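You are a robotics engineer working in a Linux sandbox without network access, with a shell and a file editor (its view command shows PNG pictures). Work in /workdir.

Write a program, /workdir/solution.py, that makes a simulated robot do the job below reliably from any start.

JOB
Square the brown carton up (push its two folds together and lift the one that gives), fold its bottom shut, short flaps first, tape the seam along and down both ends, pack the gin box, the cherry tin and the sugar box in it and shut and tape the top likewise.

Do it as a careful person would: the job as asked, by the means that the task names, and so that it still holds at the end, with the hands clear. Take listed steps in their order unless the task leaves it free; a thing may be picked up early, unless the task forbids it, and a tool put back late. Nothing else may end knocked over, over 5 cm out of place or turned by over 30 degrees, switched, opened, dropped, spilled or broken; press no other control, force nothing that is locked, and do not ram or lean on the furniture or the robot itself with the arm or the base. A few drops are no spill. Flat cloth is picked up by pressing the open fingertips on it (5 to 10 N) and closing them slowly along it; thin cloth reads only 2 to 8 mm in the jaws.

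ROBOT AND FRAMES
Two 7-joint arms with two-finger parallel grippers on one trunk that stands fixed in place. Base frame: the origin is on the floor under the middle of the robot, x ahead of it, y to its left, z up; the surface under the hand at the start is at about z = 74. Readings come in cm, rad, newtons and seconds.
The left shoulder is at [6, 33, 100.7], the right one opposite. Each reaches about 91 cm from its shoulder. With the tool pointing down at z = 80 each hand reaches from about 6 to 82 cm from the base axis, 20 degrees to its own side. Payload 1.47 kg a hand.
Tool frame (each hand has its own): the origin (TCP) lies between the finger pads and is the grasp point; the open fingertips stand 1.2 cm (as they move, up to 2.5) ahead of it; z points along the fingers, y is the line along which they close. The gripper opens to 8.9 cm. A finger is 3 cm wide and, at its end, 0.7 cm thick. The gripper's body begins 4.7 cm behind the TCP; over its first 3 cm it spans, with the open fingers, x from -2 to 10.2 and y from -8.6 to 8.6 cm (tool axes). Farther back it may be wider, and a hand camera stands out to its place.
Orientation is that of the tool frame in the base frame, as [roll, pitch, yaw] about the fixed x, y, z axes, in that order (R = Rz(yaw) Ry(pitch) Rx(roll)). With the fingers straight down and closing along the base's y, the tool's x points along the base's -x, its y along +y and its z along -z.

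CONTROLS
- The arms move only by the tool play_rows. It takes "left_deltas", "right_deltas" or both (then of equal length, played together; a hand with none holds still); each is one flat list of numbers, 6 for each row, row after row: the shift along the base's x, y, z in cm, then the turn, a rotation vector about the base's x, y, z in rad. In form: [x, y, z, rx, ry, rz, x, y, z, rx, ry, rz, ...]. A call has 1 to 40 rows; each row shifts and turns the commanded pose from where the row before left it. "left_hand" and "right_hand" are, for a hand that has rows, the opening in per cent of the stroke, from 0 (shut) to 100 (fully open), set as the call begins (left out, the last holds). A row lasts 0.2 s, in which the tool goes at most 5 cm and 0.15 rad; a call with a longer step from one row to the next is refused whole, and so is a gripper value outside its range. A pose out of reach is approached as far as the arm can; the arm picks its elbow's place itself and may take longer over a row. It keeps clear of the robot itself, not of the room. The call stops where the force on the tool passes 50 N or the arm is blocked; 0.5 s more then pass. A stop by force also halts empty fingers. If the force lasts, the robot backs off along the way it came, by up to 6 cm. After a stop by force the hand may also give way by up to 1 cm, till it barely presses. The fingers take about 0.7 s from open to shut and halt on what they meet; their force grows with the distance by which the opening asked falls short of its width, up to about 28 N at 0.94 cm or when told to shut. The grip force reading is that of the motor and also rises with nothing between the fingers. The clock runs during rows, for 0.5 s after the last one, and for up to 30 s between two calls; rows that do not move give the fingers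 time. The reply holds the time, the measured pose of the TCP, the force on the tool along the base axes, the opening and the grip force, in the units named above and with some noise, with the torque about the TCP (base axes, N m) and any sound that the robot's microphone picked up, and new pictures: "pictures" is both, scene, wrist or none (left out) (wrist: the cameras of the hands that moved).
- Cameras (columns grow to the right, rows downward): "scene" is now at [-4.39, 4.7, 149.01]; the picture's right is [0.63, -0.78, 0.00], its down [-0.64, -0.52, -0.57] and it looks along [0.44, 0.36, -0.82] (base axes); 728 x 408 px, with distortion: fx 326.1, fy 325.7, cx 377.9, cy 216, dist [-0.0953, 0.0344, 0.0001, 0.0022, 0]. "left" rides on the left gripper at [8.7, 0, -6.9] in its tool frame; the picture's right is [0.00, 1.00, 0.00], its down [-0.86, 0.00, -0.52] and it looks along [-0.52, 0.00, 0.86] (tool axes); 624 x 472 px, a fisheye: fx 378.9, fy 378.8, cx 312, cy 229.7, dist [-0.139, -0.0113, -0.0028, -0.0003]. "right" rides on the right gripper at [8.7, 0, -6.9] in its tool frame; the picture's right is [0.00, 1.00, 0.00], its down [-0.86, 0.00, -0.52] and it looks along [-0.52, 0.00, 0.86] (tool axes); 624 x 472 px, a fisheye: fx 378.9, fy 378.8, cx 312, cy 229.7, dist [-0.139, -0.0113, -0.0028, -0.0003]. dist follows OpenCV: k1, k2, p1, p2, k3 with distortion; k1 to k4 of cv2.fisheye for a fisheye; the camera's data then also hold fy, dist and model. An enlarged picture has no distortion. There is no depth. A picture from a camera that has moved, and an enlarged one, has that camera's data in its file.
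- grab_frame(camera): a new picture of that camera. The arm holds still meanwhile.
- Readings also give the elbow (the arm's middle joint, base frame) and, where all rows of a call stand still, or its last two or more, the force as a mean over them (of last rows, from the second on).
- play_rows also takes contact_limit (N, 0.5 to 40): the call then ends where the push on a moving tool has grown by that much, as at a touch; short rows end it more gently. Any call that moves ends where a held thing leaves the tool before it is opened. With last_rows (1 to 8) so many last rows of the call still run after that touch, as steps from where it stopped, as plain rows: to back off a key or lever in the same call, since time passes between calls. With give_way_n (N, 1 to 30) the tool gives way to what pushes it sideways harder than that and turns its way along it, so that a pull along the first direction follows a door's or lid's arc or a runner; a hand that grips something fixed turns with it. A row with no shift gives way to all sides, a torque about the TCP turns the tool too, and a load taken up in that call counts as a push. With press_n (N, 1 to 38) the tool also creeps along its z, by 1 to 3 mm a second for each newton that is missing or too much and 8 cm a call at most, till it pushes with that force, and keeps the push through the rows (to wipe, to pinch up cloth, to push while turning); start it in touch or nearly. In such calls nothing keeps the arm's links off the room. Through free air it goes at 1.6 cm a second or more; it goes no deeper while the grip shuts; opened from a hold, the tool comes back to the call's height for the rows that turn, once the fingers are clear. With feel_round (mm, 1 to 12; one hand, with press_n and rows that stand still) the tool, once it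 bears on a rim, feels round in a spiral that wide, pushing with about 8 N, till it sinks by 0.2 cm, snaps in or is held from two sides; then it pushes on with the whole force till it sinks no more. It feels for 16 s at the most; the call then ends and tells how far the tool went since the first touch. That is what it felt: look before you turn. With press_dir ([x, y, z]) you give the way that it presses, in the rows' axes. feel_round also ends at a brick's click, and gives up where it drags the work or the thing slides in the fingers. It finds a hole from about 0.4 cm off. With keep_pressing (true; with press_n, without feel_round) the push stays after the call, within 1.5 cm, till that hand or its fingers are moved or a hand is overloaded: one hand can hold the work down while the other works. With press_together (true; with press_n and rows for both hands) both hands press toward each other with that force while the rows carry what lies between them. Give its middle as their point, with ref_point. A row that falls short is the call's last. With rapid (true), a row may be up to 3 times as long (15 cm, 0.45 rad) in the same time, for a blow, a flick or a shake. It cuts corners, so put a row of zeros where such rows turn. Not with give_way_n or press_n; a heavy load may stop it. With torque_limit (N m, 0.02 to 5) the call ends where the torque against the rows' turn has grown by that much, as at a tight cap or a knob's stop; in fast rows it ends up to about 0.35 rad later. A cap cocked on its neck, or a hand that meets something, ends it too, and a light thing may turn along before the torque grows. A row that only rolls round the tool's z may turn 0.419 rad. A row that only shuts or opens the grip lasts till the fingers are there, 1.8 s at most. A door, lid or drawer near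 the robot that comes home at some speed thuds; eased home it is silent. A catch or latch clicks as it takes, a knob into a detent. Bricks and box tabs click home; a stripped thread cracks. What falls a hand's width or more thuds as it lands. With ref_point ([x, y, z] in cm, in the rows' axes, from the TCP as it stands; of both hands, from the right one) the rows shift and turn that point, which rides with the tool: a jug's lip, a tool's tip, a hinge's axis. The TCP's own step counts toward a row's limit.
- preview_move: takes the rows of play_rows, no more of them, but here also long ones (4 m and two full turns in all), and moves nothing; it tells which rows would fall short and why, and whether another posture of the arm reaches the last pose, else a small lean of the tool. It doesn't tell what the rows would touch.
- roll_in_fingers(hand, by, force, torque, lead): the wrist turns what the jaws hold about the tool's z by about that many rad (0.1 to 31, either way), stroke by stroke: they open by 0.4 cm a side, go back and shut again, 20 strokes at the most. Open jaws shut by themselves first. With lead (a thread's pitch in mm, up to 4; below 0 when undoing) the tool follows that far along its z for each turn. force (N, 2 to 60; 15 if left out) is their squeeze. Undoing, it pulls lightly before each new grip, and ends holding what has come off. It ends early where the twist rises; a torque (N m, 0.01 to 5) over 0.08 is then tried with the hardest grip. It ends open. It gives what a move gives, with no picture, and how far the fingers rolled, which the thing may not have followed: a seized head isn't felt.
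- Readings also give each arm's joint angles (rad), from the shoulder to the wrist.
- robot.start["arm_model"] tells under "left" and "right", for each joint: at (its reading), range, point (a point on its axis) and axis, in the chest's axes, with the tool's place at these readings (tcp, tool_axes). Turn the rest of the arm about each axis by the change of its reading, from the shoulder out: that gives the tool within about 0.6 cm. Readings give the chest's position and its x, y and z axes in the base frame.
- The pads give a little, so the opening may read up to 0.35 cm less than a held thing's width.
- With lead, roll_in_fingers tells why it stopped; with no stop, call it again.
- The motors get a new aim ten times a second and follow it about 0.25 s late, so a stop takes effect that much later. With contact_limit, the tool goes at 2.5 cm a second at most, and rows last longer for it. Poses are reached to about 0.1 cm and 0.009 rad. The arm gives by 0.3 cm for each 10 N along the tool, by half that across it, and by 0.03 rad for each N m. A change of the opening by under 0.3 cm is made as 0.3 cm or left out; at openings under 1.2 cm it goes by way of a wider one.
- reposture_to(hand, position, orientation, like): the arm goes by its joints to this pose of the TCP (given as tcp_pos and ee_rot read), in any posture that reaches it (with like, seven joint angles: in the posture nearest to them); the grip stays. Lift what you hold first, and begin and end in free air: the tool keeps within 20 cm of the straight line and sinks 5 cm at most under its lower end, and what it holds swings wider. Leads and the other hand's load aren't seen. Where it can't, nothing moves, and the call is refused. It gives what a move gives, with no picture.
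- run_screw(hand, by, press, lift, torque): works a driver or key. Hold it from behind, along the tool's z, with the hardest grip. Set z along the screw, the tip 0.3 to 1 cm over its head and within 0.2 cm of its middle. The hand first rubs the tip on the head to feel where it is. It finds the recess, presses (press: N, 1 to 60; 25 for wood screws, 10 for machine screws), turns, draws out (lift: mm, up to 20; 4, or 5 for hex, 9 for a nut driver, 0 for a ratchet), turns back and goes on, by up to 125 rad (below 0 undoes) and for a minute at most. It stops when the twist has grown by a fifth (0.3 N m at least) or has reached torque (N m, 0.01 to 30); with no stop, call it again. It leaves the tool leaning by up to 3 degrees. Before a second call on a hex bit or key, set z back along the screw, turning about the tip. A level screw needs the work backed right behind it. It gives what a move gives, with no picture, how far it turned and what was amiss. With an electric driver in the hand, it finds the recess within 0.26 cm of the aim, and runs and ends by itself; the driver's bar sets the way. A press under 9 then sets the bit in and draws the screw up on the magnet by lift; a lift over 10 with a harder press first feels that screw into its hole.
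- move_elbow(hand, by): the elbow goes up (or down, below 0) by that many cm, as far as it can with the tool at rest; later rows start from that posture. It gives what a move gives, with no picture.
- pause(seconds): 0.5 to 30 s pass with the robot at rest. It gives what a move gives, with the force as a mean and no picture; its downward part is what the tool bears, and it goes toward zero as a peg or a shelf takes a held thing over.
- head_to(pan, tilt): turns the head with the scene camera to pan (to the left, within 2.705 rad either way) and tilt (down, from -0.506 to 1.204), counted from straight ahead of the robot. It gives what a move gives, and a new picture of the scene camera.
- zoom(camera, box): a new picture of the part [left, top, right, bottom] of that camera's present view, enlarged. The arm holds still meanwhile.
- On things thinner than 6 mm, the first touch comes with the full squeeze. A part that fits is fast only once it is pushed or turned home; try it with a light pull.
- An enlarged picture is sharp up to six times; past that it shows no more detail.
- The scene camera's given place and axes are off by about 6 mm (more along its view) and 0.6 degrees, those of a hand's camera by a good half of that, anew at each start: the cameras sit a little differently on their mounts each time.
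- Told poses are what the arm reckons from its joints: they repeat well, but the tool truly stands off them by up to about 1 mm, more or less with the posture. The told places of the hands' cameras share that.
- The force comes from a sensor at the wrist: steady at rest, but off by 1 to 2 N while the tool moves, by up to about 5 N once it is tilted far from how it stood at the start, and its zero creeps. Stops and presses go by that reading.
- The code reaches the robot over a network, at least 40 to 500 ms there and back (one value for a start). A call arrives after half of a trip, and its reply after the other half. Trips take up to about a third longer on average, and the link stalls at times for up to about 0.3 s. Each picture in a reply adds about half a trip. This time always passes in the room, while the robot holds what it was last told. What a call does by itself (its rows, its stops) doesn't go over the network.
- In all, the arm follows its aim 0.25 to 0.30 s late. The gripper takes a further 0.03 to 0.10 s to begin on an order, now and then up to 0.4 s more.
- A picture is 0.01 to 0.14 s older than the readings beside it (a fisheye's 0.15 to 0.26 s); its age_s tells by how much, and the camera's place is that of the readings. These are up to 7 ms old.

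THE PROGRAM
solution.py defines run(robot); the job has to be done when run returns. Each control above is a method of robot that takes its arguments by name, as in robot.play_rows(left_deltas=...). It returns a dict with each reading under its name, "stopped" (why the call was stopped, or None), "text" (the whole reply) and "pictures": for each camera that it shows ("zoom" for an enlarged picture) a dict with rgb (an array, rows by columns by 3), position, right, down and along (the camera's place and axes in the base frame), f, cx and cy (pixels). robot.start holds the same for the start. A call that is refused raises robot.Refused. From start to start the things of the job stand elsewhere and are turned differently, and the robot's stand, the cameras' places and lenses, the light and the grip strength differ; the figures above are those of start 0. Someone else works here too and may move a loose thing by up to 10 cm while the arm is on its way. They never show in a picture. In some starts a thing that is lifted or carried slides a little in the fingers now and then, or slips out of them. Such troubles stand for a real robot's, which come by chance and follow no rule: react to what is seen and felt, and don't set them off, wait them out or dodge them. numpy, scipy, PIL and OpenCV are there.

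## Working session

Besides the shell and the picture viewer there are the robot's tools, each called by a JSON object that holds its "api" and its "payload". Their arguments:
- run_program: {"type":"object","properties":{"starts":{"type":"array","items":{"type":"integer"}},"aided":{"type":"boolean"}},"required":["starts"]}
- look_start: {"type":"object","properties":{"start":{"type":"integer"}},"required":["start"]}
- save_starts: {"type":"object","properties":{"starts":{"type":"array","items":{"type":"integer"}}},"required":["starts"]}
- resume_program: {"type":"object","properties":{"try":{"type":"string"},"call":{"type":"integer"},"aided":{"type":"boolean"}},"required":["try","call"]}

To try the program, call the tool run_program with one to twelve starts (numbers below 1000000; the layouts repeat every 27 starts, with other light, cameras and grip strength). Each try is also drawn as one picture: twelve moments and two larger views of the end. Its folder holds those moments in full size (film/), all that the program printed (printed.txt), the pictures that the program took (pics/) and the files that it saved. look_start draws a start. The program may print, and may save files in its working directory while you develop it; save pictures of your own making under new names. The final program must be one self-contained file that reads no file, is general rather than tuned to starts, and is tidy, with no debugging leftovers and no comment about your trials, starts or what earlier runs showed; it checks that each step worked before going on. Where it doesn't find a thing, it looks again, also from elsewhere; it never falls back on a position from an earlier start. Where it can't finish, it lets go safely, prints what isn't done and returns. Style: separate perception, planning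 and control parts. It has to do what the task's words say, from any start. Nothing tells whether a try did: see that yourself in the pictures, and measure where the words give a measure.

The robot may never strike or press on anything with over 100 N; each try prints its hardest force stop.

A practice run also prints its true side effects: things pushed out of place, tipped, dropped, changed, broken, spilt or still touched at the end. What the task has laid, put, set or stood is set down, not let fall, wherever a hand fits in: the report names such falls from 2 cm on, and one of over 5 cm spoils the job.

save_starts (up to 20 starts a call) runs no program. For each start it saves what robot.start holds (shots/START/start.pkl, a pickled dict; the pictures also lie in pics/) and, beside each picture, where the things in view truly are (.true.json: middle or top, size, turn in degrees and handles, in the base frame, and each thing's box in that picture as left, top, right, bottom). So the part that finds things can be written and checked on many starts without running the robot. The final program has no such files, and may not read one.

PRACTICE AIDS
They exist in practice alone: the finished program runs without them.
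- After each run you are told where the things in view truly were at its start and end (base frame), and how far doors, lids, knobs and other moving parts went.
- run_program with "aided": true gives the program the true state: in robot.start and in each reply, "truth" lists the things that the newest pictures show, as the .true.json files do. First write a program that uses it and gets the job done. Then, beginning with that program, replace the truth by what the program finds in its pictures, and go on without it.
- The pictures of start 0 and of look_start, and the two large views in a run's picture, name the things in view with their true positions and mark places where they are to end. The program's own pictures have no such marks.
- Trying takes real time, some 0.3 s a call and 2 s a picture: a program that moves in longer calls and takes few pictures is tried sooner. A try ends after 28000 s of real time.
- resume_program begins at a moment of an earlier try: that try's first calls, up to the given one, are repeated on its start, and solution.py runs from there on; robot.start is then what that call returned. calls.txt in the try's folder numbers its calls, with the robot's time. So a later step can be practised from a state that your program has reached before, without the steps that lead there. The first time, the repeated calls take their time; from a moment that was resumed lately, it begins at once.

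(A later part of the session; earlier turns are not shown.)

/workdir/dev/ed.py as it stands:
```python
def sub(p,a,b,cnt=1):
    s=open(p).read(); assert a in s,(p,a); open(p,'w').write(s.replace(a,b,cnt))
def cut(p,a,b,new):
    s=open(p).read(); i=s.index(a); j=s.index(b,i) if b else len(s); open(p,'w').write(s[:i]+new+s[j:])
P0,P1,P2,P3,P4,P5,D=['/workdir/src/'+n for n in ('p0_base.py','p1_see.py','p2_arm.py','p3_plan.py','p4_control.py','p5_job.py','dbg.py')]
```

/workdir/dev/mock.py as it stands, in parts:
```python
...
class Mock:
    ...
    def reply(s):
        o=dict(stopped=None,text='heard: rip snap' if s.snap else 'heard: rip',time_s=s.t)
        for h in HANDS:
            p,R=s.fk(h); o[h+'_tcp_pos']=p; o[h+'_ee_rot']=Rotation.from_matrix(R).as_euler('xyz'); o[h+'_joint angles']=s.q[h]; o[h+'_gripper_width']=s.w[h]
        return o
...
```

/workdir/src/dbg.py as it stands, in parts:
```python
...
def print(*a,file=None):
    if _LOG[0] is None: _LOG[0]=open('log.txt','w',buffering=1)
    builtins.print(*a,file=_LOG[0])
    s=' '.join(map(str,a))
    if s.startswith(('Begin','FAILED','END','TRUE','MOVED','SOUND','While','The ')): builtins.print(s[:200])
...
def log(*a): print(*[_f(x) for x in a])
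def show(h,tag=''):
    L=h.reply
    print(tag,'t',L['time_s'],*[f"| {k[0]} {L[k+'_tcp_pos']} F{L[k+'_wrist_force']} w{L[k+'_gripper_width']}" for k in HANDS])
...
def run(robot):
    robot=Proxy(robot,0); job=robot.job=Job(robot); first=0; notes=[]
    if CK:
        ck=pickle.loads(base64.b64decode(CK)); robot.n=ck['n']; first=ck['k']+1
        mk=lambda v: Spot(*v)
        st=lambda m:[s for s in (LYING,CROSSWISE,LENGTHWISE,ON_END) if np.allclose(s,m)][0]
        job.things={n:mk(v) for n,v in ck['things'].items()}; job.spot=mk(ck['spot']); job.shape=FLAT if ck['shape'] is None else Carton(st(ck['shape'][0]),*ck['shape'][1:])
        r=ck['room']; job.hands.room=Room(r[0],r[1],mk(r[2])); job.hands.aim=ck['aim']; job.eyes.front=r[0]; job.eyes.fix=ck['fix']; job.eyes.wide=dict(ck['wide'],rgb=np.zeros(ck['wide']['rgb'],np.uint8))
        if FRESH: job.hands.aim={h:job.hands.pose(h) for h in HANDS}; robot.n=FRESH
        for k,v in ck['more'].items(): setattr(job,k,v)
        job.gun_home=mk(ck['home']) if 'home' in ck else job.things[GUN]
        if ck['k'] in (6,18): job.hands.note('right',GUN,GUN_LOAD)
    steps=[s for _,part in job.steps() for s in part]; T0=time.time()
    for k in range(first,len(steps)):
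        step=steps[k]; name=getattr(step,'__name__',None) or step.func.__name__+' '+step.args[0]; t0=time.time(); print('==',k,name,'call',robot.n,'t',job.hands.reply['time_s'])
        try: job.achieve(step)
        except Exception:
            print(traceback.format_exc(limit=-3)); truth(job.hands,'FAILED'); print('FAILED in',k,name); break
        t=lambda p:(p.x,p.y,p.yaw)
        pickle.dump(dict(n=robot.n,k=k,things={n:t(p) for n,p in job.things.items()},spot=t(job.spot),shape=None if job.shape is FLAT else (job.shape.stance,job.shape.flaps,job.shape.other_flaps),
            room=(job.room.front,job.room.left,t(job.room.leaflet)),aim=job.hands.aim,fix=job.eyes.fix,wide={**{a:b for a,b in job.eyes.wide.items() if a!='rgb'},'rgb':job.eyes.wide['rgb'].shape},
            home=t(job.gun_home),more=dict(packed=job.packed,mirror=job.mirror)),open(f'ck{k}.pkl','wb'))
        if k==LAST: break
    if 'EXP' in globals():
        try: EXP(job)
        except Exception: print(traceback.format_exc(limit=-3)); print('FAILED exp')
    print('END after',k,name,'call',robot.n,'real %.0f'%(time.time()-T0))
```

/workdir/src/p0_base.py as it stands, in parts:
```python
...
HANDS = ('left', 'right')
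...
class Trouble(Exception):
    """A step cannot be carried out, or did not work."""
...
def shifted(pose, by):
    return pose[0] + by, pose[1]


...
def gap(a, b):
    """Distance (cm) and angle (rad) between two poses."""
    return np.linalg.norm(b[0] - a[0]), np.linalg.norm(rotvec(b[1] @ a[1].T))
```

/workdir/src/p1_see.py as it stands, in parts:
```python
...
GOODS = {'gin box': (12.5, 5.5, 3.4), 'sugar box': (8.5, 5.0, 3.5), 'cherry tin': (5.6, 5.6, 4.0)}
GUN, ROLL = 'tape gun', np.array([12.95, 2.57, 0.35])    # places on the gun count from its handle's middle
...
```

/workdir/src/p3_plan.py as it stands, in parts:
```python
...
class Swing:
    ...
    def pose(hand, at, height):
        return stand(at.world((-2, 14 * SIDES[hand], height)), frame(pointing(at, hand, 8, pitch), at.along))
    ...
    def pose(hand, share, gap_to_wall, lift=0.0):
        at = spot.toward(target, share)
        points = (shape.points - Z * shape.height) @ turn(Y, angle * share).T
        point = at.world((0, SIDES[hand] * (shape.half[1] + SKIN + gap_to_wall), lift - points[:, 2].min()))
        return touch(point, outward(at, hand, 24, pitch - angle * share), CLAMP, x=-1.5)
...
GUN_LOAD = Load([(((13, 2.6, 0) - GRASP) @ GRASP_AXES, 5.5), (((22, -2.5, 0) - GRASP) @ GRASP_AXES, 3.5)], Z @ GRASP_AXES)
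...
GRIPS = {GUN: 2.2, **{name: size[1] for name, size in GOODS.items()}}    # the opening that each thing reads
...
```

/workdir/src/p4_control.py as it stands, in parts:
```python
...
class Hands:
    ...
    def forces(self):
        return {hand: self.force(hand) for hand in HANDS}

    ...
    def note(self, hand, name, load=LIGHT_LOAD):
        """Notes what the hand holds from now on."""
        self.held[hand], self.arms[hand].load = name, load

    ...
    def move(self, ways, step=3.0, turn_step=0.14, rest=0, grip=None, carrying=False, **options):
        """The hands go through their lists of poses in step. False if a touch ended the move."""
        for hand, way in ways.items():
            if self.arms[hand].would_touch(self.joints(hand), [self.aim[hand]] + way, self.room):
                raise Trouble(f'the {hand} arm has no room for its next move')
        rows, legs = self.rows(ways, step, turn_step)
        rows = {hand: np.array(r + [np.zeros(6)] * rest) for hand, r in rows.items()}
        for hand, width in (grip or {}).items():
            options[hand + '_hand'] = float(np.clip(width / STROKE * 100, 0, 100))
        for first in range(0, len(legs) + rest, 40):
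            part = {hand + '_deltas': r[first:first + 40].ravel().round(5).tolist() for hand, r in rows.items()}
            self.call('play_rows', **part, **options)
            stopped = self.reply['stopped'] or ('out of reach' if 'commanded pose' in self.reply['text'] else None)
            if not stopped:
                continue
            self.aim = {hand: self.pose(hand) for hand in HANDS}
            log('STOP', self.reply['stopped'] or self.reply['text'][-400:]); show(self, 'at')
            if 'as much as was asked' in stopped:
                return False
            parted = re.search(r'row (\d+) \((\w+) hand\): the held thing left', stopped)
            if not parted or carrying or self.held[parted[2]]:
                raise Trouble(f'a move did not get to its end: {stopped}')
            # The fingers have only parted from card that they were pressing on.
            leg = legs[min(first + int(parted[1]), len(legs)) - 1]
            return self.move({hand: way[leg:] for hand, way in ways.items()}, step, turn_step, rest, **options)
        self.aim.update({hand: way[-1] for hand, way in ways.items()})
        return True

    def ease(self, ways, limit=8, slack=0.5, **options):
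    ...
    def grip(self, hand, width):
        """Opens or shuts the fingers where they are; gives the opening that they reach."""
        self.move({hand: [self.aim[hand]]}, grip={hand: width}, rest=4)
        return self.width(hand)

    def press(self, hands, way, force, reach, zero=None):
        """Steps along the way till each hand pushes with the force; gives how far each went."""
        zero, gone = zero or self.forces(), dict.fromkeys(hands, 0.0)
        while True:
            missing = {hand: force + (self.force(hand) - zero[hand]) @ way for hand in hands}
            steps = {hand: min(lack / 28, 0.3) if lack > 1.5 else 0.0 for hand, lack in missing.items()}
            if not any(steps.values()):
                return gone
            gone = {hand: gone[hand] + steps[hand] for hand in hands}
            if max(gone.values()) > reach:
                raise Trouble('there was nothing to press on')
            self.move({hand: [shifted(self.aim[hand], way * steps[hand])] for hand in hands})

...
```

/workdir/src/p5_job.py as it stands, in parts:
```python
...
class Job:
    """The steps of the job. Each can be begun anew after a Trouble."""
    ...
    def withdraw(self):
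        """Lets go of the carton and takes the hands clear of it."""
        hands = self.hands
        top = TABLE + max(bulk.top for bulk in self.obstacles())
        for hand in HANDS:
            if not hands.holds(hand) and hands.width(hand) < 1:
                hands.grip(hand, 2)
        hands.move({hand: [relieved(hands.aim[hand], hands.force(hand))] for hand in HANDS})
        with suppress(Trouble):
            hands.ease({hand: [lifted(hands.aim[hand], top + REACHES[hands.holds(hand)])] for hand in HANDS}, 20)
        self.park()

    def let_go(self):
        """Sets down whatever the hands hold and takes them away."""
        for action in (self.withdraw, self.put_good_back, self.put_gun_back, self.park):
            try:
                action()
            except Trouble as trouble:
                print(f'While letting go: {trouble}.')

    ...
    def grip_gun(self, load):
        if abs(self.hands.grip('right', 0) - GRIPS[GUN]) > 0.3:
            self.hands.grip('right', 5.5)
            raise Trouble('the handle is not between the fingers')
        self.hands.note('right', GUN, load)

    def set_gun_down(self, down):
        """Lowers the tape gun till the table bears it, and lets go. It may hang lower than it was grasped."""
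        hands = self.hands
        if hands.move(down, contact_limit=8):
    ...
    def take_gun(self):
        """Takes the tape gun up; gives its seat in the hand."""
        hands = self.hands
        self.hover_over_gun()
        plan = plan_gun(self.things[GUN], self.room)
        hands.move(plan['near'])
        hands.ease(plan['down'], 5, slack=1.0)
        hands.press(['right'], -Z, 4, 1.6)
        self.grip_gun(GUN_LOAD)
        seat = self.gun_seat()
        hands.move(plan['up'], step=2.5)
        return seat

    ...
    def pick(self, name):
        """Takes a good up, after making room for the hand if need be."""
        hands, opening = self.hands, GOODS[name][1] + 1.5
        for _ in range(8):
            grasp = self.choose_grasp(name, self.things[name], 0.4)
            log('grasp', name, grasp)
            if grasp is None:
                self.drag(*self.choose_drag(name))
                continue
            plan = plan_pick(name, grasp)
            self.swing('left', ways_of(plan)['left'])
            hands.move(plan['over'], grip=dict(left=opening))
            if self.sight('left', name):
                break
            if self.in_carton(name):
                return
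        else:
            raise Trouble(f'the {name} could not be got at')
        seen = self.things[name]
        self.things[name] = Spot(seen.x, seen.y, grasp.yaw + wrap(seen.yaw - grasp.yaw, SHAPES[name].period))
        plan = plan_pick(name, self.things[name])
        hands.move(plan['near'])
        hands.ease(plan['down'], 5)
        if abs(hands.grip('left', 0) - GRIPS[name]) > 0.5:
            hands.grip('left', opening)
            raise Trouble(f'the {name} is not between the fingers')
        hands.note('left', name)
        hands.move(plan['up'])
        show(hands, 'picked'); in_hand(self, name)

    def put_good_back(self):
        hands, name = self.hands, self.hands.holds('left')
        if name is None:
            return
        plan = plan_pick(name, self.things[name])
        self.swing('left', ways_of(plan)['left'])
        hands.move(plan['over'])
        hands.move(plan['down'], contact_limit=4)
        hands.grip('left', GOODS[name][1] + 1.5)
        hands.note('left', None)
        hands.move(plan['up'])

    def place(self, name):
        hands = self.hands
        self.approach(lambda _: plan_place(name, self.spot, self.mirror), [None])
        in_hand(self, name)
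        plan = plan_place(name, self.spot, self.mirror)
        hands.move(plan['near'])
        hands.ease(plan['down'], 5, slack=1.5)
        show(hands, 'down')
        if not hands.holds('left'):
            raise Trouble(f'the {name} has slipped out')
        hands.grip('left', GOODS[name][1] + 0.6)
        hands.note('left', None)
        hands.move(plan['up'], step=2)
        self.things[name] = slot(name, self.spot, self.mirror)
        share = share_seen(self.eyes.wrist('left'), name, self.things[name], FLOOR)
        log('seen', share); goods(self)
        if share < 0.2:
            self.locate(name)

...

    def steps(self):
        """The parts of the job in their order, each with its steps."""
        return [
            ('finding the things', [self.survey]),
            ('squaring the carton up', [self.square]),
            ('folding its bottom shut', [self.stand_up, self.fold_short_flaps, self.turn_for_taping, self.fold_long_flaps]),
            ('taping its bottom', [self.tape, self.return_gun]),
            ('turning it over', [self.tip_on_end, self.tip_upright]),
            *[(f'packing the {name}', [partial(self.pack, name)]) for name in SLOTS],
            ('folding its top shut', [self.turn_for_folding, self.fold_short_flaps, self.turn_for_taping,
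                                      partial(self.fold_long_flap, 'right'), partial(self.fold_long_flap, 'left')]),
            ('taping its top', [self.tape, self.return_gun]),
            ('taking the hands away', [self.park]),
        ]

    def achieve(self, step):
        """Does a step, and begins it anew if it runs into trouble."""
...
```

```bash
cd /workdir; cat > /tmp/e1.py <<'EOF'
exec(open('/workdir/dev/ed.py').read())
sub(P5,"""        if abs(self.hands.grip('right', 0) - GRIPS[GUN]) > 0.3:
            self.hands.grip('right', 5.5)
            raise Trouble('the handle is not between the fingers')
        self.hands.note('right', GUN, load)
""","""        self.hands.note('right', GUN, load)
        if abs(self.hands.grip('right', 0) - GRIPS[GUN]) > 0.3:
            self.hands.release('right', 5.5)
            raise Trouble('the handle is not between the fingers')
""")
sub(P5,"""        hands = self.hands
        if hands.move(down, contact_limit=8):
            hands.press(['right'], -Z, 4, 2)
        show(hands, 'laid')
        hands.grip('right', 5.5)
        hands.note('right', None)
""","""        hands, zero = self.hands, self.hands.forces()
        hands.move(down, contact_limit=8)
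        hands.press(['right'], -Z, 4, 2 + gap(hands.aim['right'], down['right'][-1])[0], zero)
        show(hands, 'laid')
        hands.release('right', 5.5)
""")
sub(P5,"""        hands.press(['right'], -Z, 4, 1.6)
        self.grip_gun(GUN_LOAD)
""","""        hands.press(['right'], -Z, 4, 1.6)
        hands.move(dict(right=[shifted(hands.aim['right'], Z * 0.33)]))    # the fingertips advance as they close
        self.grip_gun(GUN_LOAD)
        show(hands, 'gripped')
""")
sub(P5,"""        if abs(hands.grip('left', 0) - GRIPS[name]) > 0.5:
            hands.grip('left', opening)
            raise Trouble(f'the {name} is not between the fingers')
        hands.note('left', name)
""","""        hands.note('left', name)
        if abs(hands.grip('left', 0) - GRIPS[name]) > 0.5:
            hands.release('left', opening)
            raise Trouble(f'the {name} is not between the fingers')
""")
sub(P5,"""        hands.grip('left', GOODS[name][1] + 1.5)
        hands.note('left', None)
""","""        hands.release('left', GOODS[name][1] + 1.5)
""")
sub(P5,"""        hands.grip('left', GOODS[name][1] + 0.6)
        hands.note('left', None)
""","""        hands.release('left', GOODS[name][1] + 0.6)
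""")
sub(P4,"""    def press(self, hands""","""    def release(self, hand, width):
        self.grip(hand, width)
        self.note(hand, None)

    def press(self, hands""")
sub(P4,"""        self.aim.update({hand: way[-1] for hand, way in ways.items()})
        return True
""","""        if any(gap(self.pose(hand), way[-1])[0] > 3.5 for hand, way in ways.items()):
            self.aim = {hand: self.pose(hand) for hand in HANDS}
            log('SOUND short', self.reply['text'], options); show(self, 'at')
            raise Trouble('a move has ended short')
        self.aim.update({hand: way[-1] for hand, way in ways.items()})
        return True
""")
EOF
python3 /tmp/e1.py; cat src/p1_see.py
```

```text
# ================================================================ perception

class View:
    """A picture with its camera. fix (shift, turn; in the mount's axes) corrects the camera's told place;
    front is the x of the table's front edge."""

    def __init__(self, picture, fix=np.zeros(6), front=0.0, mount=None):
        self.rgb = cv2.GaussianBlur(picture['rgb'].astype(np.float32), (0, 0), 0.7)
        axes = np.array([picture[k] for k in ('right', 'down', 'along')], float).T
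        self.mount = axes if mount is None else mount
        self.place = np.array(picture['position'], float) + self.mount @ fix[:3]
        self.axes = Rotation.from_rotvec(self.mount @ fix[3:]).as_matrix() @ axes
        self.focal = np.array([picture['f'], picture.get('fy', picture['f'])])
        self.middle = np.array([picture['cx'], picture['cy']]) - 0.5
        self.dist, self.fisheye = picture.get('dist'), picture.get('model') == 'fisheye'
        self.front = front
        self.grey = table_grey(self.colours(plane(np.arange(40, 85, 0.5), np.arange(-35, 44, 0.5), TABLE)))

    def project(self, points):
        x, y, z = np.moveaxis((np.asarray(points, float) - self.place) @ self.axes, -1, 0)
        k = self.dist
        if self.fisheye:
            r = np.hypot(x, y) + 1e-9
            t = np.arctan2(r, z)
            scale = np.where(t < 1.0, t * np.polyval([k[3], k[2], k[1], k[0], 1], t * t), 9) / r
            u, v = x * scale, y * scale
        else:
            u, v = x / np.maximum(z, 1e-3), y / np.maximum(z, 1e-3)
            if k is not None:
                r2 = u * u + v * v
                g = np.polyval([k[4], k[1], k[0], 1], r2)
                u, v = (u * g + 2 * k[2] * u * v + k[3] * (r2 + 2 * u * u),
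                        v * g + k[2] * (r2 + 2 * v * v) + 2 * k[3] * u * v)
        return np.stack([u, v], -1) * self.focal + self.middle

    def at_level(self, points, z):
        """Where the lines of sight through the points reach the height z."""
        sight = points - self.place
        return self.place + sight * ((z - self.place[2]) / sight[..., 2:])

    def colours(self, points):
        """The colours at a grid of points; NaN outside the picture."""
        pixels = np.clip(self.project(points), -9, 9999).astype(np.float32)
        return cv2.remap(self.rgb, pixels[..., 0], pixels[..., 1], cv2.INTER_LINEAR, borderValue=(np.nan,) * 3)


def plane(xs, ys, z):
    return np.stack([*np.meshgrid(xs, ys, indexing='ij'), np.full((len(xs), len(ys)), z)], -1)


def table_grey(colours):
    """The table's colour: the commonest of the nearly colourless ones."""
    c = colours.reshape(-1, 3)
    c = c[np.isfinite(c[:, 0])]
    c = c[(c.min(1) > 0.72 * c.max(1)) & (c.max(1) > 40) & (c.max(1) < 215)]
    if len(c) < 50:
        return np.full(3, 110.0)
    return np.median(c, 0)


def shades(colours, grey):
    """Hue (degrees), saturation and brightness, all against the table's grey."""
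    return np.moveaxis(cv2.cvtColor(np.nan_to_num(colours / grey).astype(np.float32), cv2.COLOR_RGB2HSV), -1, 0)


def block(size, centre):
    signs = np.array([[i, j, k] for i in (-1, 1) for j in (-1, 1) for k in (-1, 1)])
    return np.asarray(centre, float) + signs * np.asarray(size) / 2


def drum(radius, height, centre):
    return np.array([centre + heading(a) * radius + Z * s * height / 2 for a in range(0, 360, 18) for s in (-1, 1)])


@dataclass
class Spot:
    """Where a thing stands on the table; its own x axis points along yaw (degrees)."""
    x: float
    y: float
    yaw: float

    @property
    def foot(self):
        return np.array([self.x, self.y, TABLE])

    @property
    def along(self):
        return heading(self.yaw)

    @property
    def across(self):
        return heading(self.yaw + 90)

    def world(self, points):
        return self.foot + np.asarray(points, float) @ np.array([self.along, self.across, Z])

    def local(self, points):
        return (points - self.foot) @ np.array([self.along, self.across, Z]).T

    def toward(self, other, share):
        return Spot(self.x + (other.x - self.x) * share, self.y + (other.y - self.y) * share,
                    self.yaw + (other.yaw - self.yaw) * share)

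    def distance(self, other):
        return float(np.hypot(self.x - other.x, self.y - other.y))


@dataclass
class Shape:
    """A thing's convex parts in its own frame, and its colours: (hue from, hue to, saturation from, to)."""
    parts: list
    colours: list
    period: float = 180.0

    @property
    def points(self):
        return np.vstack(self.parts)

    def likeness(self, colours, grey):
        """From 1 where a pixel has the thing's colour to -1 where it has not; 0 where it is too dark to tell."""
        hue, saturation, value = shades(colours, grey)
        like = np.full(hue.shape, -1.0, np.float32)
        for low, high, pale, deep in self.colours:
            inside = ((high - low) / 2 - np.abs(wrap(hue - (low + high) / 2))) / 4
            like = np.maximum(like, np.minimum.reduce([inside, (saturation / pale - 1) * 2, (deep - saturation) * 20]))
        return np.minimum(like, 1) * np.clip((value - 0.22) / 0.15, 0, 1)


class Gun(Shape):
    """The tape gun in one of its stances: with its axes, and its handle's middle that high over the table."""

    def __init__(self, axes, height, parts):
        super().__init__([part @ axes.T + Z * height for part in parts], [TAPE, RED], 360)
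        self.axes, self.height = axes, height


CARD, TAPE, RED = (18, 48, 0.24, 0.85), (20, 45, 0.56, 2), (-20, 14, 0.4, 2)
GOODS = {'gin box': (12.5, 5.5, 3.4), 'sugar box': (8.5, 5.0, 3.5), 'cherry tin': (5.6, 5.6, 4.0)}
GUN, ROLL = 'tape gun', np.array([12.95, 2.57, 0.35])    # places on the gun count from its handle's middle
HUB, HUB_RADIUS = np.array([12.95, 2.57, 2.75]), 3.4     # the top of the roll's hub
GUN_PARTS = [drum(5.3, 4.8, ROLL), block((13, 2.0, 3.0), (0.3, 0, 0))]
RIGHT_SIDE_UP = Gun(np.eye(3), 2.9, GUN_PARTS)
ON_EDGE = Gun(turn(Y, 48) @ turn(X, -90), 16.7, GUN_PARTS)    # standing on its roll and its roller
# On the gun's wrong side, a steel plate hides all but the handle and a segment of the roll.
UPTURNED = Gun(turn(X, 180), 2.8, [GUN_PARTS[0][GUN_PARTS[0][:, 1] > 3.3], block((11.6, 2.0, 3.0), (-0.4, 0, 0))])
SHAPES = {
    'gin box': Shape([block(GOODS['gin box'], Z * 1.7)], [(80, 190, 0.09, 2), (42, 84, 0.2, 2)]),
    'sugar box': Shape([block(GOODS['sugar box'], Z * 1.75)], [(205, 250, 0.2, 2)]),
    'cherry tin': Shape([drum(2.8, 4.0, Z * 2)], [(-35, 20, 0.18, 2), (14, 45, 0.3, 2)], 1),
    GUN: RIGHT_SIDE_UP,
}

FOLD, WALL = 20.0, 16.0                           # from the flat carton's middle to each fold; a short wall's length
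LONG, SHORT, FLAP, SKIN = 12.2, 8.2, 8.0, 0.18    # middle to the end and side walls, a flap, half the card
SHORT_HINGE, LONG_HINGE = 4.7, 5.1                # from the carton's middle toward an open end
# Where the carton's long axis, short axis and the end being worked on point, as seen from its spot.
LYING, CROSSWISE = np.array([Y, -Z, -X]).T, np.array([Y, -X, Z]).T
LENGTHWISE, ON_END = np.eye(3), np.array([Z, Y, -X]).T
# How far an end's flaps are bent inward: the left and the right short one, the left and the right long one.
OPEN, SHORTS_FOLDED, ONE_LONG_FOLDED = (0, 0, 0, 0), (90, 90, 0, 0), (90, 90, 0, 49)
FOLDED, SHUT = (90, 90, 49, 49), (90, 90, 90, 90)


class Sleeve(Shape):
    """The carton before it is square, with its short walls raised by the angle. Its spot is where it would lie flat."""

    def __init__(self, angle):
        rise = WALL * np.array([0, -cos(angle), sin(angle)])
        wall = block((26.1, 2 * FOLD - WALL, 0.35), (0, WALL / 2, 0.28))
        super().__init__([np.vstack([wall, wall + rise])], [CARD])
        self.angle = angle


FLAT = Sleeve(2)


class Carton(Shape):
    """The squared carton in a stance, with the flaps of the end being worked on and those of its other end."""

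    def __init__(self, stance, flaps, other_flaps):
        parts = [block((2 * (LONG + SKIN), 2 * (SHORT + SKIN), 2 * LONG_HINGE), np.zeros(3))]
        walls = [(X * side * LONG, Y * SHORT, SHORT_HINGE) for side in (1, -1)]
        walls += [(Y * side * SHORT, X * LONG, LONG_HINGE) for side in (1, -1)]
        for end, angles in ((Z, flaps), (-Z, other_flaps)):
            for (wall, edge, hinge), angle in zip(walls, angles):
                out = unit(wall)
                reach, face = end * cos(angle) - out * sin(angle), end * sin(angle) + out * cos(angle)
                parts.append(wall + end * hinge + reach * FLAP / 2
                             + block((2, FLAP, 2 * SKIN), np.zeros(3)) @ np.array([edge, reach, face]))
        parts = [part @ stance.T for part in parts]
        self.height = -min(part[:, 2].min() for part in parts)
        super().__init__([part + Z * self.height for part in parts], [CARD])
        self.stance, self.flaps, self.other_flaps = stance, flaps, other_flaps
        self.half = np.abs(stance) @ (LONG, SHORT, LONG_HINGE)
        self.top = self.height + LONG_HINGE + SKIN    # of the shut flaps

    def middle(self, spot):
        return spot.foot + Z * self.height

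    def with_flaps(self, flaps):
        return Carton(self.stance, flaps, self.other_flaps)


class Outline:
    """Compares a shape's outline with what one picture shows round a spot."""

    def __init__(self, view, shape, near, reach, hidden):
        points = shape.points
        self.shape, self.view, self.eye = shape, view, view.place
        self.middle = near.world((points.min(0) + points.max(0)) / 2)
        self.axes = frame(self.middle - self.eye, Y if abs(unit(self.middle - self.eye)[1]) < 0.8 else X)
        self.depth = np.linalg.norm(self.middle - self.eye)
        half = 0.62 * np.linalg.norm(np.ptp(points, axis=0)) + reach
        self.size = 280
        self.scale = self.size / 2 / half
        steps = (np.arange(self.size) - self.size / 2) / self.scale
        self.grid = self.middle + steps[None, :, None] * self.axes[:, 0] + steps[:, None, None] * self.axes[:, 1]
        colours = view.colours(self.grid)
        self.like = shape.likeness(colours, view.grey)
        discs = np.zeros(self.like.shape, np.uint8)
        for centre, radius in zip(hidden.centres, hidden.radii) if hidden else ():
            depth = (centre - self.eye) @ self.axes[:, 2]
            if radius < depth < self.depth:
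                cv2.circle(discs, tuple(self.pixels(centre).astype(int).tolist()),
                           int(radius * self.scale * self.depth / depth), 1, -1)
        self.hidden = ((discs > 0) & (self.like < 0)) | np.isnan(colours[..., 0])
        floor = view.at_level(self.grid, TABLE)[..., 0] < view.front - 1
        self.like[self.hidden | (floor & (self.like > 0))] = 0

    def pixels(self, points):
        p = (points - self.eye) @ self.axes
        return p[..., :2] / np.maximum(p[..., 2:], 1.0) * self.depth * self.scale + self.size / 2

    def mask(self, spot):
        mask = np.zeros(self.like.shape, np.uint8)
        for part in self.shape.parts:
            hull = cv2.convexHull((self.pixels(spot.world(part)) * 16).round().astype(np.int32))
            cv2.fillConvexPoly(mask, hull, 255, cv2.LINE_AA, 4)
        return mask

    def score(self, spot):
        return float(self.mask(spot).ravel() @ self.like.ravel()) / 255 / self.scale ** 2

    def quality(self, spot):
        """The share of the outline's inside that has the thing's colour, less that of a rim round it."""
        mask = self.mask(spot) > 127
        rim = ndimage.binary_dilation(mask, iterations=max(2, int(self.scale))) & ~ndimage.binary_dilation(mask)
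        seen = np.abs(self.like) > 0.3
        if (mask & seen).sum() < 0.3 * mask.sum() or not (rim & seen).any():
            return 0.0
        return float((self.like[mask & seen] > 0).mean() - 0.5 * (self.like[rim & seen] > 0).mean())

    def best_shift(self, spot, reach):
        """The spot moved, by up to reach, to where its outline holds most of the thing's colour."""
        mask = (self.mask(spot) / 255).astype(np.float32)
        sums = cv2.filter2D(self.like, -1, mask, anchor=(self.size // 2,) * 2, borderType=cv2.BORDER_CONSTANT)
        moves = (self.view.at_level(self.grid, self.middle[2]) - self.middle)[..., :2]
        sums[np.linalg.norm(moves, axis=-1) > reach] = -np.inf
        dx, dy = moves[np.unravel_index(np.argmax(sums), sums.shape)]
        return Spot(spot.x + dx, spot.y + dy, spot.yaw)


@dataclass
class Match:
    shape: Shape
    spot: Spot
    quality: float    # 1 where the outline fits perfectly
    cover: float      # how much of the picture it explains
    hidden: float     # the share of the outline that is behind the arms or outside the picture
    kept: float       # the cover at the spot where the search began, as a share of that at this one

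    def weight(self):
        return self.cover * (1 + self.quality)


def fit(view, shape, near, reach, swing, hidden=None):
    """The spot within reach (cm) and swing (degrees) of near at which the shape explains the view best."""
    wide, swing = Outline(view, shape, near, reach, hidden), min(swing, shape.period / 2)
    spot = max((wide.best_shift(Spot(near.x, near.y, near.yaw + a), reach)
                for a in np.linspace(-swing, swing, 2 * int(swing / 9) + 1)), key=wide.score)
    for scale in (1.0, 0.3):
        outline, start = Outline(view, shape, spot, 2.0, hidden), np.array([spot.x, spot.y, spot.yaw])
        simplex = start + np.vstack([np.zeros(3), np.diag([1, 1, 5])]) * scale
        spot = Spot(*optimize.minimize(lambda v: -outline.score(Spot(*v)), start, method='Nelder-Mead',
                                       options=dict(initial_simplex=simplex, xatol=0.02, fatol=0.01)).x)
    return Match(shape, spot, outline.quality(spot), outline.score(spot) / outline.depth ** 2,
                 np.average(outline.hidden, weights=outline.mask(spot) + 1e-6), wide.score(near) / max(wide.score(spot), 1))


def share_seen(view, name, spot, height):
    """The share of a good's top that shows its colours, if it stands at the spot, that high over the table."""
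    length, width, tall = GOODS[name]
    top = plane(np.linspace(-0.35, 0.35, 12) * length, np.linspace(-0.35, 0.35, 12) * width, height + tall)
    colours = Shape([], SHAPES[name].colours[:1])
    return float((colours.likeness(view.colours(spot.world(top)), view.grey) > 0).mean())


def taped_share(view, shape, spot):
    """The shares of the seam, and of the near wall just under it, that are deeper in colour than the card beside."""
    def share(track):
        points = spot.world([[(along, across, z) for across in (-6, -5, 5, 6, -1, 0, 1)] for along, z in track])
        saturation = shades(view.colours(points), view.grey)[1]
        log('tape contrast', np.median(saturation[:, 4:], 1) - np.median(saturation[:, :4], 1))
        return float((np.median(saturation[:, 4:], 1) - np.median(saturation[:, :4], 1) > 0.08).mean())
    return (share([(along, shape.top) for along in range(-11, 12, 2)]),
            share([(-LONG - SKIN, shape.top - depth) for depth in (1.5, 2.2, 2.9, 3.6)]))


def hub_offset(view, handle, axes):
    """How far off (cm) the red hub in the tape roll is seen, if the gun in the hand has this handle place and axes."""
    rims = np.array([[HUB + heading(angle) * (HUB_RADIUS + off) for angle in range(0, 360, 10)]
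                     for off in (-0.9, -0.3, 0.3, 0.9)])

    def contrast(offset):
        red, green, blue = np.moveaxis(view.colours(handle + (rims + offset) @ axes.T), -1, 0)
        yellow = (green - blue) / (red + 5)
        return np.nansum(yellow[2:] - yellow[:2])
    rough = max((np.array([x, 0, z]) for x in np.arange(-3, 3.1, 0.5) for z in np.arange(-5, 2.1, 0.5)), key=contrast)
    return optimize.minimize(lambda offset: -contrast(offset), rough, method='Nelder-Mead',
                             options=dict(initial_simplex=rough + 0.4 * np.eye(4, 3), xatol=0.02)).x


@dataclass
class Room:
    front: float     # x of the table's front edge
    left: float      # y of the table's left edge; the window stands just beyond it
    leaflet: Spot    # the middle of the foot of the leaflet, which stands at the back

    @property
    def back(self):
        return self.leaflet.x - LEAFLET * abs(sin(self.leaflet.yaw))


LEAFLET = 22.0    # half its width


def largest(mask):
    labels = ndimage.label(mask)[0]
    return labels == 1 + np.argmax(np.bincount(labels.ravel(), minlength=2)[1:])


def find_room(view):
    """The table's front and left edges and the foot of the leaflet, from the head camera."""
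    xs, ys = np.arange(12, 112, 0.25), np.arange(-40, 75, 0.25)
    _, saturation, value = shades(view.colours(plane(xs, ys, TABLE)), view.grey)
    table = largest(ndimage.binary_opening((saturation < 0.14) & (value > 0.72) & (value < 1.45), iterations=2))
    if table.sum() < 15000:
        raise Trouble('the table is not to be seen')
    front = float(np.percentile(xs[table.argmax(0)][table.any(0)], 25))
    rows = table[(xs > front + 2) & (xs < front + 45)]
    left = float(np.percentile(ys[::-1][rows[:, ::-1].argmax(1)][rows.any(1)], 75))
    paper = (saturation < 0.25) & (value > 1.4) & (xs[:, None] > front + 25) & (ys < left - 6) & (ys > left - 80)
    paper = largest(ndimage.binary_opening(paper))
    if paper.sum() < 600:
        raise Trouble('the back of the table is not to be seen')
    edge = np.column_stack([xs[paper.argmax(0)], ys])[paper.any(0)]

    def foot(yaw):
        depth = edge @ heading(yaw)[:2]
        return edge[depth < np.percentile(depth, 5) + 0.6]
    yaw = max(range(-30, 31), key=lambda yaw: len(foot(yaw)))
    return Room(front, left, Spot(*(foot(yaw).min(0) + foot(yaw).max(0)) / 2, yaw))


def search(view, shape, xs, ys):
    """Where, within the given stretch of the table, the shape's main part shows best by its main colour."""
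    part = shape.parts[0]
    size, middle = np.ptp(part, axis=0), part.mean(0)
    xs, ys = np.arange(*xs, 0.4), np.arange(*ys, 0.4)
    like = Shape([part], shape.colours[:1]).likeness(view.colours(plane(xs, ys, TABLE + middle[2])), view.grey)
    like = ndimage.gaussian_filter(like, size[:2].min() / 0.4 / 3, mode='constant', cval=-1)
    i, j = np.unravel_index(np.argmax(like), like.shape)
    return Spot(xs[i] - middle[0], ys[j] - middle[1], 0.0)


def middle_of(name, spot):
    return spot.world(SHAPES[name].points.mean(0))


def search_handle(view, room):
    """The middle and the line of the reddest bar on the table."""
    xs, ys = np.arange(room.front - 12, room.front + 55, 0.5), np.arange(room.left - 100, room.left - 20, 0.5)
    red = np.nan_to_num(view.colours(plane(xs, ys, TABLE + 3)) / view.grey) @ (1, -2, 1)
    offsets, yaws, sums = plane(*[np.arange(-7, 7.1, 0.5)] * 2, 0), range(0, 180, 10), []
    for yaw in yaws:
        along, across = np.abs(offsets @ heading(yaw)), np.abs(offsets @ heading(yaw + 90))
        bar, sides = (along < 5.5) & (across < 1), (along < 5.5) & (across > 2.3) & (across < 3.5)
        sums.append(cv2.filter2D(red, -1, bar / bar.sum() - sides / sides.sum()))
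    k, i, j = np.unravel_index(np.argmax(sums), np.shape(sums))
    return Spot(xs[i], ys[j], yaws[k])


def find_thing(view, name, room, further=0):
    """Searches for the tape gun, which may lie any way round; or for a good, on the left or so much further in."""
    if name == GUN:
        bar = search_handle(view, room)
        ways_round = [Spot(bar.x, bar.y, wrap(bar.yaw + half_turn)) for half_turn in (0, 180)]
        on_table = [spot for spot in ways_round if spot.world(X * 10)[0] > room.front] or ways_round
        return max((fit(view, shape, spot, 3, 10) for shape in (SHAPES[GUN], UPTURNED) for spot in on_table),
                   key=lambda match: match.cover)
    near = search(view, SHAPES[name], (room.front, room.front + 50), (room.left - 42 - further, room.left))
    return fit(view, SHAPES[name], near, 6, 90)


def calibrate(sightings):
    """The cameras' mount errors, from (camera, view, thing, point) sightings of the same things."""
    cameras, things = ('scene',) + HANDS, sorted({s[2] for s in sightings})
    spread = np.array([[0.6] * 3 + [0.011] * 3] + [[0.3] * 3 + [0.006] * 3] * 2)

    def misses(v):
        fixes, places = v[:18].reshape(3, 6) * spread, v[18:].reshape(-1, 2)
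        out = []
        for camera, view, thing, point in sightings:
            fix = fixes[cameras.index(camera)]
            eye = view.place + view.mount @ fix[:3]
            ray = Rotation.from_rotvec(view.mount @ fix[3:]).apply(point - view.place)
            miss = ((eye + ray * (point[2] - eye[2]) / ray[2])[:2] - places[things.index(thing)]) / 0.15
            out.append(miss / (1 + miss @ miss / 4) ** 0.25)
        return np.concatenate(out + [v[:18]])

    first = {thing: point[:2] for _, _, thing, point in sightings}
    found = optimize.least_squares(misses, np.concatenate([np.zeros(18)] + [first[thing] for thing in things]))
    return dict(zip(cameras, found.x[:18].reshape(3, 6) * spread))


class Eyes:
    """Takes pictures, with the cameras' mount errors taken out."""

    def __init__(self, robot):
        self.robot = robot
        self.fix = {camera: np.zeros(6) for camera in ('scene',) + HANDS}
        self.wide, self.front = None, 0.0
        self.head_poses = cycle([(0.2, 0.9), (0.4, 0.8), (0.0, 1.0)])

    def turn_head(self):
        """Points the head at the table, each time a little differently."""
        pan, tilt = next(self.head_poses)
        self.wide = self.robot.head_to(pan=pan, tilt=tilt)['pictures']['scene']

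    def head(self, points=None):
        """What the head camera sees now; enlarged round the points, if any are given."""
        if points is None:
            self.wide = self.robot.grab_frame(camera='scene')['pictures']['scene']
        wide = View(self.wide, self.fix['scene'], self.front)
        if points is None:
            return wide
        pixels = np.clip(wide.project(points), 0, wide.rgb.shape[1::-1])
        box = [int(v) for v in (*pixels.min(0), *pixels.max(0))]
        zoom = self.robot.zoom(camera='scene', box=box)['pictures']['zoom']
        return View(zoom, self.fix['scene'], self.front, wide.mount)

    def wrist(self, hand):
        return View(self.robot.grab_frame(camera=hand)['pictures'][hand], self.fix[hand], self.front)
```

```bash
cd /workdir; cat src/p2_arm.py; cat > src/p6_run.py <<'EOF'

def run(robot):
    job = Job(robot)
    parts = job.parts()
    for done, (_, steps) in enumerate(parts):
        try:
            for step in steps:
                job.achieve(step)
        except Exception as trouble:
            print(f'Giving up: {trouble}.')
            job.let_go()
            print('Not done:', '; '.join(name for name, _ in parts[done:]))
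            return
    print('The carton is packed, and taped at its bottom and its top.')
EOF
cat > src/final.py <<'EOF'
"""Builds the final solution.py: the parts without the debug statements."""
import ast, sys
DEBUG={'log','show','truth','slip','goods','check','check_all','swung','rolled','in_hand','troubled','snap'}
src=''.join(open('/workdir/src/'+n).read() for n in ('p0_base.py','p1_see.py','p2_arm.py','p3_plan.py','p4_control.py','p5_job.py','p6_run.py'))
tree=ast.parse(src); drop=set(); keep=set()
for node in ast.walk(tree):
    if isinstance(node,ast.Expr) and isinstance(node.value,ast.Call) and isinstance(node.value.func,ast.Name) and node.value.func.id in DEBUG:
        drop|=set(range(node.lineno,node.end_lineno+1))
    elif isinstance(node,ast.stmt): keep.add(node.lineno)
assert not drop&keep, sorted(drop&keep)
out=''.join(l for i,l in enumerate(src.splitlines(True),1) if i not in drop)
tree=ast.parse(out)
assert not [n.id for n in ast.walk(tree) if isinstance(n,ast.Name) and n.id in DEBUG]
open(sys.argv[1] if len(sys.argv)>1 else '/workdir/solution.py','w').write(out)
# unused names and long lines
import collections,re
words=collections.Counter(re.findall(r'\w+',out))
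for n in ast.walk(tree):
    if isinstance(n,(ast.FunctionDef,ast.ClassDef)) and words[n.name]<2 and n.name!='run': print('unused',n.name)
    if isinstance(n,ast.FunctionDef):
        st={m.id for m in ast.walk(n) if isinstance(m,ast.Name) and isinstance(m.ctx,ast.Store)}|{a.arg for a in n.args.args}
        ld={m.id for m in ast.walk(n) if isinstance(m,ast.Name) and isinstance(m.ctx,ast.Load)}
        if st-ld-{'_','self'}: print('unused in',n.name,st-ld-{'_','self'})
for n in tree.body:
    if isinstance(n,ast.Assign):
        for m in ast.walk(n):
            if isinstance(m,ast.Name) and isinstance(m.ctx,ast.Store) and words[m.id]<2: print('unused',m.id)
L=out.split('\n'); print(len(L),'lines; long:',[i+1 for i,l in enumerate(L) if len(l)>120])
EOF
sed -i 's/def steps(self)/def parts(self)/' src/p5_job.py; sed -i 's/job\.steps()/job.parts()/' src/dbg.py dev/*.py; python3 src/final.py /tmp/final.py
```

```text
# ================================================================ planning: free room and arm postures

@dataclass
class Bulk:
    """A box with rounded corners that stands on the table; it may lean toward its x by so many degrees."""
    spot: Spot
    half: tuple
    top: float
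    rounding: float = 0.0
    lean: float = 0.0

    def distance(self, points):
        p = self.spot.local(points)
        out = np.abs(p @ turn(Y, self.lean)[:, :2]) - self.half
        aside = np.linalg.norm(np.maximum(out, 0), axis=-1) + np.minimum(out.max(-1), 0) - self.rounding
        return np.maximum(aside, p[..., 2] - self.top)


@dataclass
class Balls:
    centres: np.ndarray
    radii: np.ndarray
    top = 0.0    # there is no use in going over them

    def distance(self, points):
        return (np.linalg.norm(points[..., None, :] - self.centres, axis=-1) - self.radii).min(-1)


def bulks(things):
    """What the goods and the tape gun take up where they lie."""
    out = []
    for name, spot in things.items():
        if name == GUN:
            roll, nose = (Spot(*spot.world(p)[:2], spot.yaw) for p in (ROLL, (16, -2.5, 0)))
            out += [Bulk(spot, (6.8, 1), 4.4), Bulk(roll, (0, 0), 5.7, 5.3), Bulk(nose, (9.5, 2.5), 5.9)]
        else:
            length, width, height = GOODS[name]
            rounding = width / 2 if length == width else 0
            out.append(Bulk(spot, (length / 2 - rounding, width / 2 - rounding), height, rounding))
    return out


def fixtures(room):
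    """The leaflet and the window."""
    return [Bulk(Spot(*room.leaflet.world((6, 0, 0))[:2], room.leaflet.yaw), (6, LEAFLET + 1), 27, lean=25),
            Bulk(Spot(50, room.left + 50.5, 0), (150, 50), 200)]


def clearance(points, obstacles):
    return min((bulk.distance(points).min() for bulk in obstacles), default=np.inf)


@dataclass
class Load:
    """What a hand holds, in its tool frame: balls round it (place, radius), and the side that may not point down."""
    balls: list
    top: np.ndarray


LIGHT_LOAD = Load([], -Z)


class Arm:
    """Kinematics of one arm, on many postures at once."""

    def __init__(self, start, hand):
        model = start['arm_model'][hand]
        chest, origin = np.array(start['chest axes']).T, np.array(start['chest position'])
        self.rest = np.array(model['at'])
        self.low, self.high = np.array(model['range']).T
        self.points = np.array(model['point']) @ chest.T + origin
        self.axes = np.array([unit(a) for a in model['axis']]) @ chest.T
        self.tcp = chest @ model['tcp'] + origin
        tool = chest @ np.array(model['tool_axes']).T
        self.tool = frame(tool[:, 2], tool[:, 0])
        self.skew = [np.cross(np.eye(3), a) for a in self.axes]
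        self.side, self.load = SIDES[hand], LIGHT_LOAD

    def forward(self, q):
        spin, shift = np.tile(np.eye(3), (len(q), 1, 1)), np.zeros((len(q), 3))
        points, axes = np.empty((2, len(q), 7, 3))
        for i, (point, skew) in enumerate(zip(self.points, self.skew)):
            points[:, i], axes[:, i] = spin @ point + shift, spin @ self.axes[i]
            d = (q[:, i] - self.rest[i])[:, None, None]
            spin = spin @ (np.eye(3) + np.sin(d) * skew + (1 - np.cos(d)) * (skew @ skew))
            shift = points[:, i] - spin @ point
        return spin @ self.tcp + shift, spin @ self.tool, points, axes

    def solve(self, pose, q, rounds):
        """Least joint motion to the pose; gives the postures and how far each falls short."""
        for _ in range(rounds):
            p, tool, points, axes = self.forward(q)
            miss = np.hstack([(pose[0] - p) / 30, rotvec(pose[1] @ tool.transpose(0, 2, 1))])
            jt = np.concatenate([np.cross(axes, p[:, None] - points) / 30, axes], axis=2)
            step = (jt @ np.linalg.solve(jt.transpose(0, 2, 1) @ jt + 1e-4 * np.eye(6), miss[..., None]))[..., 0]
            step *= 0.3 / np.maximum(np.abs(step).max(1, keepdims=True), 0.3)
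            q = np.clip(q + step, self.low, self.high)
        return q, 30 * np.abs(miss).max(1)

    def balls(self, q):
        """Centres and radii of balls that hold the links, and of those that hold the hand."""
        p, tool, points, axes = self.forward(q)
        shoulder, upper, elbow, wrist = (points[:, i] for i in (1, 2, 3, 4))
        fore = wrist + axes[:, 4] * np.sum(axes[:, 4] * (elbow - wrist), 1, keepdims=True)
        out = axes[:, 3] * self.side    # the forearm is cranked to this side
        links = [(elbow + out * 7, 6), (fore + (wrist - fore) * 0.27 + out * 7, 6), (elbow - out * 2, 6)]
        links += [(upper, 7), ((shoulder + upper) / 2, 8)]
        links += [(wrist + axes[:, 5] * s, 5.5) for s in (-3.5, 3.5)]
        links += [(fore + (wrist - fore) * s, 6) for s in (0.25, 0.5, 0.75)]
        links += [(p - tool[:, :, 2] * s, 5) for s in (22, 27)]
        parts = [((0, 3, 0), 2.5), ((0, -3, 0), 2.5), ((0, 5.5, -6), 3.2), ((0, -5.5, -6), 3.2),
                 ((8.5, 0, -7.5), 3.2), ((-3, 0, -16), 5), ((0, 0, -12), 5)]
        hand = [(p + tool @ np.array(place, float), r) for place, r in parts + self.load.balls]
        return [(np.stack([c for c, _ in group], 1), np.array([r for _, r in group])) for group in (links, hand)]

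    def clearance(self, q, obstacles):
        """Free room (cm) between each posture and the obstacles."""
        return np.min([(bulk.distance(centres) - radii).min(1) for centres, radii in self.balls(q) for bulk in obstacles], 0)

    def margin(self, q, room):
        """Free room (cm) round each posture. Joint limits and singular postures count in; a near touch counts extra."""
        (links, radii), (hand, hand_radii) = self.balls(q)
        every, all_radii = np.concatenate([links, hand], 1), np.r_[radii, hand_radii]
        fixed = np.minimum(*(bulk.distance(every) - all_radii + 0.5 for bulk in fixtures(room)))
        mast = np.hypot(every[..., 0] + 8, every[..., 1]) - all_radii - 6
        table = links[..., 2] - radii - TABLE - 6
        limits = 25 * np.minimum(q - self.low, self.high - q)
        stretch = 25 * (q[:, 3:4] - 0.35)
        singular = 12 * (np.hypot(np.sin(q[:, 1:2]), np.cos(q[:, 2:3])) - 0.25)
        upset = 25 * (self.forward(q)[1][:, 2:] @ self.load.top + 0.25)
        return np.concatenate([fixed + 3 * np.minimum(fixed - 1.5, 0), mast, table, limits, stretch, singular, upset], 1).min(1)

    def trace(self, q, way):
        """The postures that each of q passes through on the way's straight lines, and how far they fall short."""
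        for a, b in zip(way, way[1:]):
            distance, angle = gap(a, b)
            count = int(max(distance / 3, angle / 0.12)) + 1
            for k in range(1, count + 1):
                q, short = self.solve(between(a, b, k / count), q, 3)
                yield q, short

    def follow(self, q, way, room):
        """The least margin while each posture follows the way, and where it ends."""
        worst = self.margin(q, room)
        for after, short in self.trace(q, way):
            calm, q = 15 * (0.6 - np.abs(after - q).max(1)), after
            worst = np.minimum.reduce([worst, calm, np.where(short > 0.3, -20 - short, self.margin(q, room))])
        return worst, q

    def would_touch(self, q, way, room):
        """Whether the arm would run into the leaflet or the window if it followed the way from the posture."""
        free = self.clearance(np.vstack([q] + [after for after, _ in self.trace(q[None], way)]), fixtures(room))
        return free.min() < min(-0.3, free[0] - 0.1)

    def postures(self, pose):
        """Postures that reach the pose, with the elbow in many places."""
        toward = np.radians(bearing(pose[0] - pose[1][:, 2] * 25 - self.points[0]))
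        seeds = [[toward + swing, pitch, -swing, 1.8, 0, 1.2, roll] for swing in np.linspace(-1.2, 1.2, 7)
                 for pitch in (-0.4, 0.5) for roll in (-2, 0, 2)]
        q, short = self.solve(pose, np.array(seeds), 40)
        return q[short < 0.05]

    def best_posture(self, way, room, now=None, obstacles=()):
        """The posture at the way's first pose that leaves most room: on the way, and on the swing to it from now."""
        q = self.postures(way[0])
        if not len(q):
            return -99.0, -99.0, None
        on_way = self.follow(q, way, room)[0]
        on_swing = np.full(len(q), np.inf)
        # Plain postures are preferred; an upright upper arm leaves open which way the robot turns it.
        cost = np.abs(q[:, [2, 4]]) @ (1.0, 0.4) + 3 * (np.abs(q[:, 2]) > 2.2) + 2 * (np.abs(q[:, 1]) < 0.12)
        if now is not None:
            allowed = max(0.0, 3 - self.margin(now[None], room)[0])
            for share in np.linspace(0.06, 0.94, 15):
                passing = now + (q - now) * share
                on_swing = np.minimum.reduce([on_swing, self.margin(passing, room) + allowed,
                                              self.clearance(passing, obstacles)])
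            cost += 0.1 * np.abs(q - now).sum(1)
        least = np.minimum(on_way, on_swing)
        best = np.argmax(np.minimum(least, 6) + np.minimum(least - 2, 0) - cost)
        return on_way[best], on_swing[best], q[best]


2153 lines; long: [377, 660, 673, 862, 872, 993, 1040, 1042, 1087, 1135, 1195, 1253, 1371, 1383, 1522, 1529, 2113]
```

```bash
cd /workdir; awk 'length>120{print NR": "$0}' /tmp/final.py
```

```text
377:                  np.average(outline.hidden, weights=outline.mask(spot) + 1e-6), wide.score(near) / max(wide.score(spot), 1))
660:         return np.min([(bulk.distance(centres) - radii).min(1) for centres, radii in self.balls(q) for bulk in obstacles], 0)
673:         return np.concatenate([fixed + 3 * np.minimum(fixed - 1.5, 0), mast, table, limits, stretch, singular, upset], 1).min(1)
862:         return touch(spot.world((0, FOLD - pushed(first, angle) - inward, 0.05 + 1.2 * sin(lean) + height)), tool, y=0.6)
872:         return dict(left=[left(first, -1.2, height + 14 * sin(first) * (height > 5))], right=[right(first, -1.2, height)])
993: GUN_LOAD = Load([(((13, 2.6, 0) - GRASP) @ GRASP_AXES, 5.5), (((22, -2.5, 0) - GRASP) @ GRASP_AXES, 3.5)], Z @ GRASP_AXES)
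1040:                 seam=[mark(3, 0, 90, 20, 6), mark(-2, 0, 90, 32, 5.5), mark(-7, 0, 90, 44, 5.5), mark(1 - end, 0, 90, 50, 5.5)],
1042:                            mark(-0.1 - end, 0.75, 135, 50, 4.5), mark(-0.6 - end, 0.4, 180, 50, 0), mark(-0.3 - end, 1.2, 180, 50, 0)],
1087:                   tape=[mark.hovering(0) for mark in (track['start'][0], *track['seam'][::3], track['near_wall'][-1], last)],
1135: REACHES = {None: 3, GUN: 20, **dict.fromkeys(GOODS, 5)}                  # and how far down from the fingers it may reach
1195:     targets = [Spot(x, y, spot.yaw) for x in np.arange(room.front + 6, 75, 2.0) for y in room.left - np.arange(10, 30, 2.0)]
1253:         return Balls(np.vstack([centres[0] for centres, _ in groups]), np.hstack([radii for _, radii in groups]) + wider)
1371:         goal = dict(hand=hand, position=pose[0].tolist(), orientation=Rotation.from_matrix(pose[1]).as_euler('xyz').tolist())
1383:         route = plan_route(self.arms[hand], self.aim[hand], self.joints(hand), way, self.room, obstacles + [other], STOPS[hand])
1522:         view = self.eyes.head(block(np.ptp(points, axis=0) + (2 * reach, 2 * reach, 0), (points.min(0) + points.max(0)) / 2))
1529:         """Looks where the carton is. With the arms in the picture, that may serve only to see that it is still there."""
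2113:             ('folding its bottom shut', [self.stand_up, self.fold_short_flaps, self.turn_for_taping, self.fold_long_flaps]),
```

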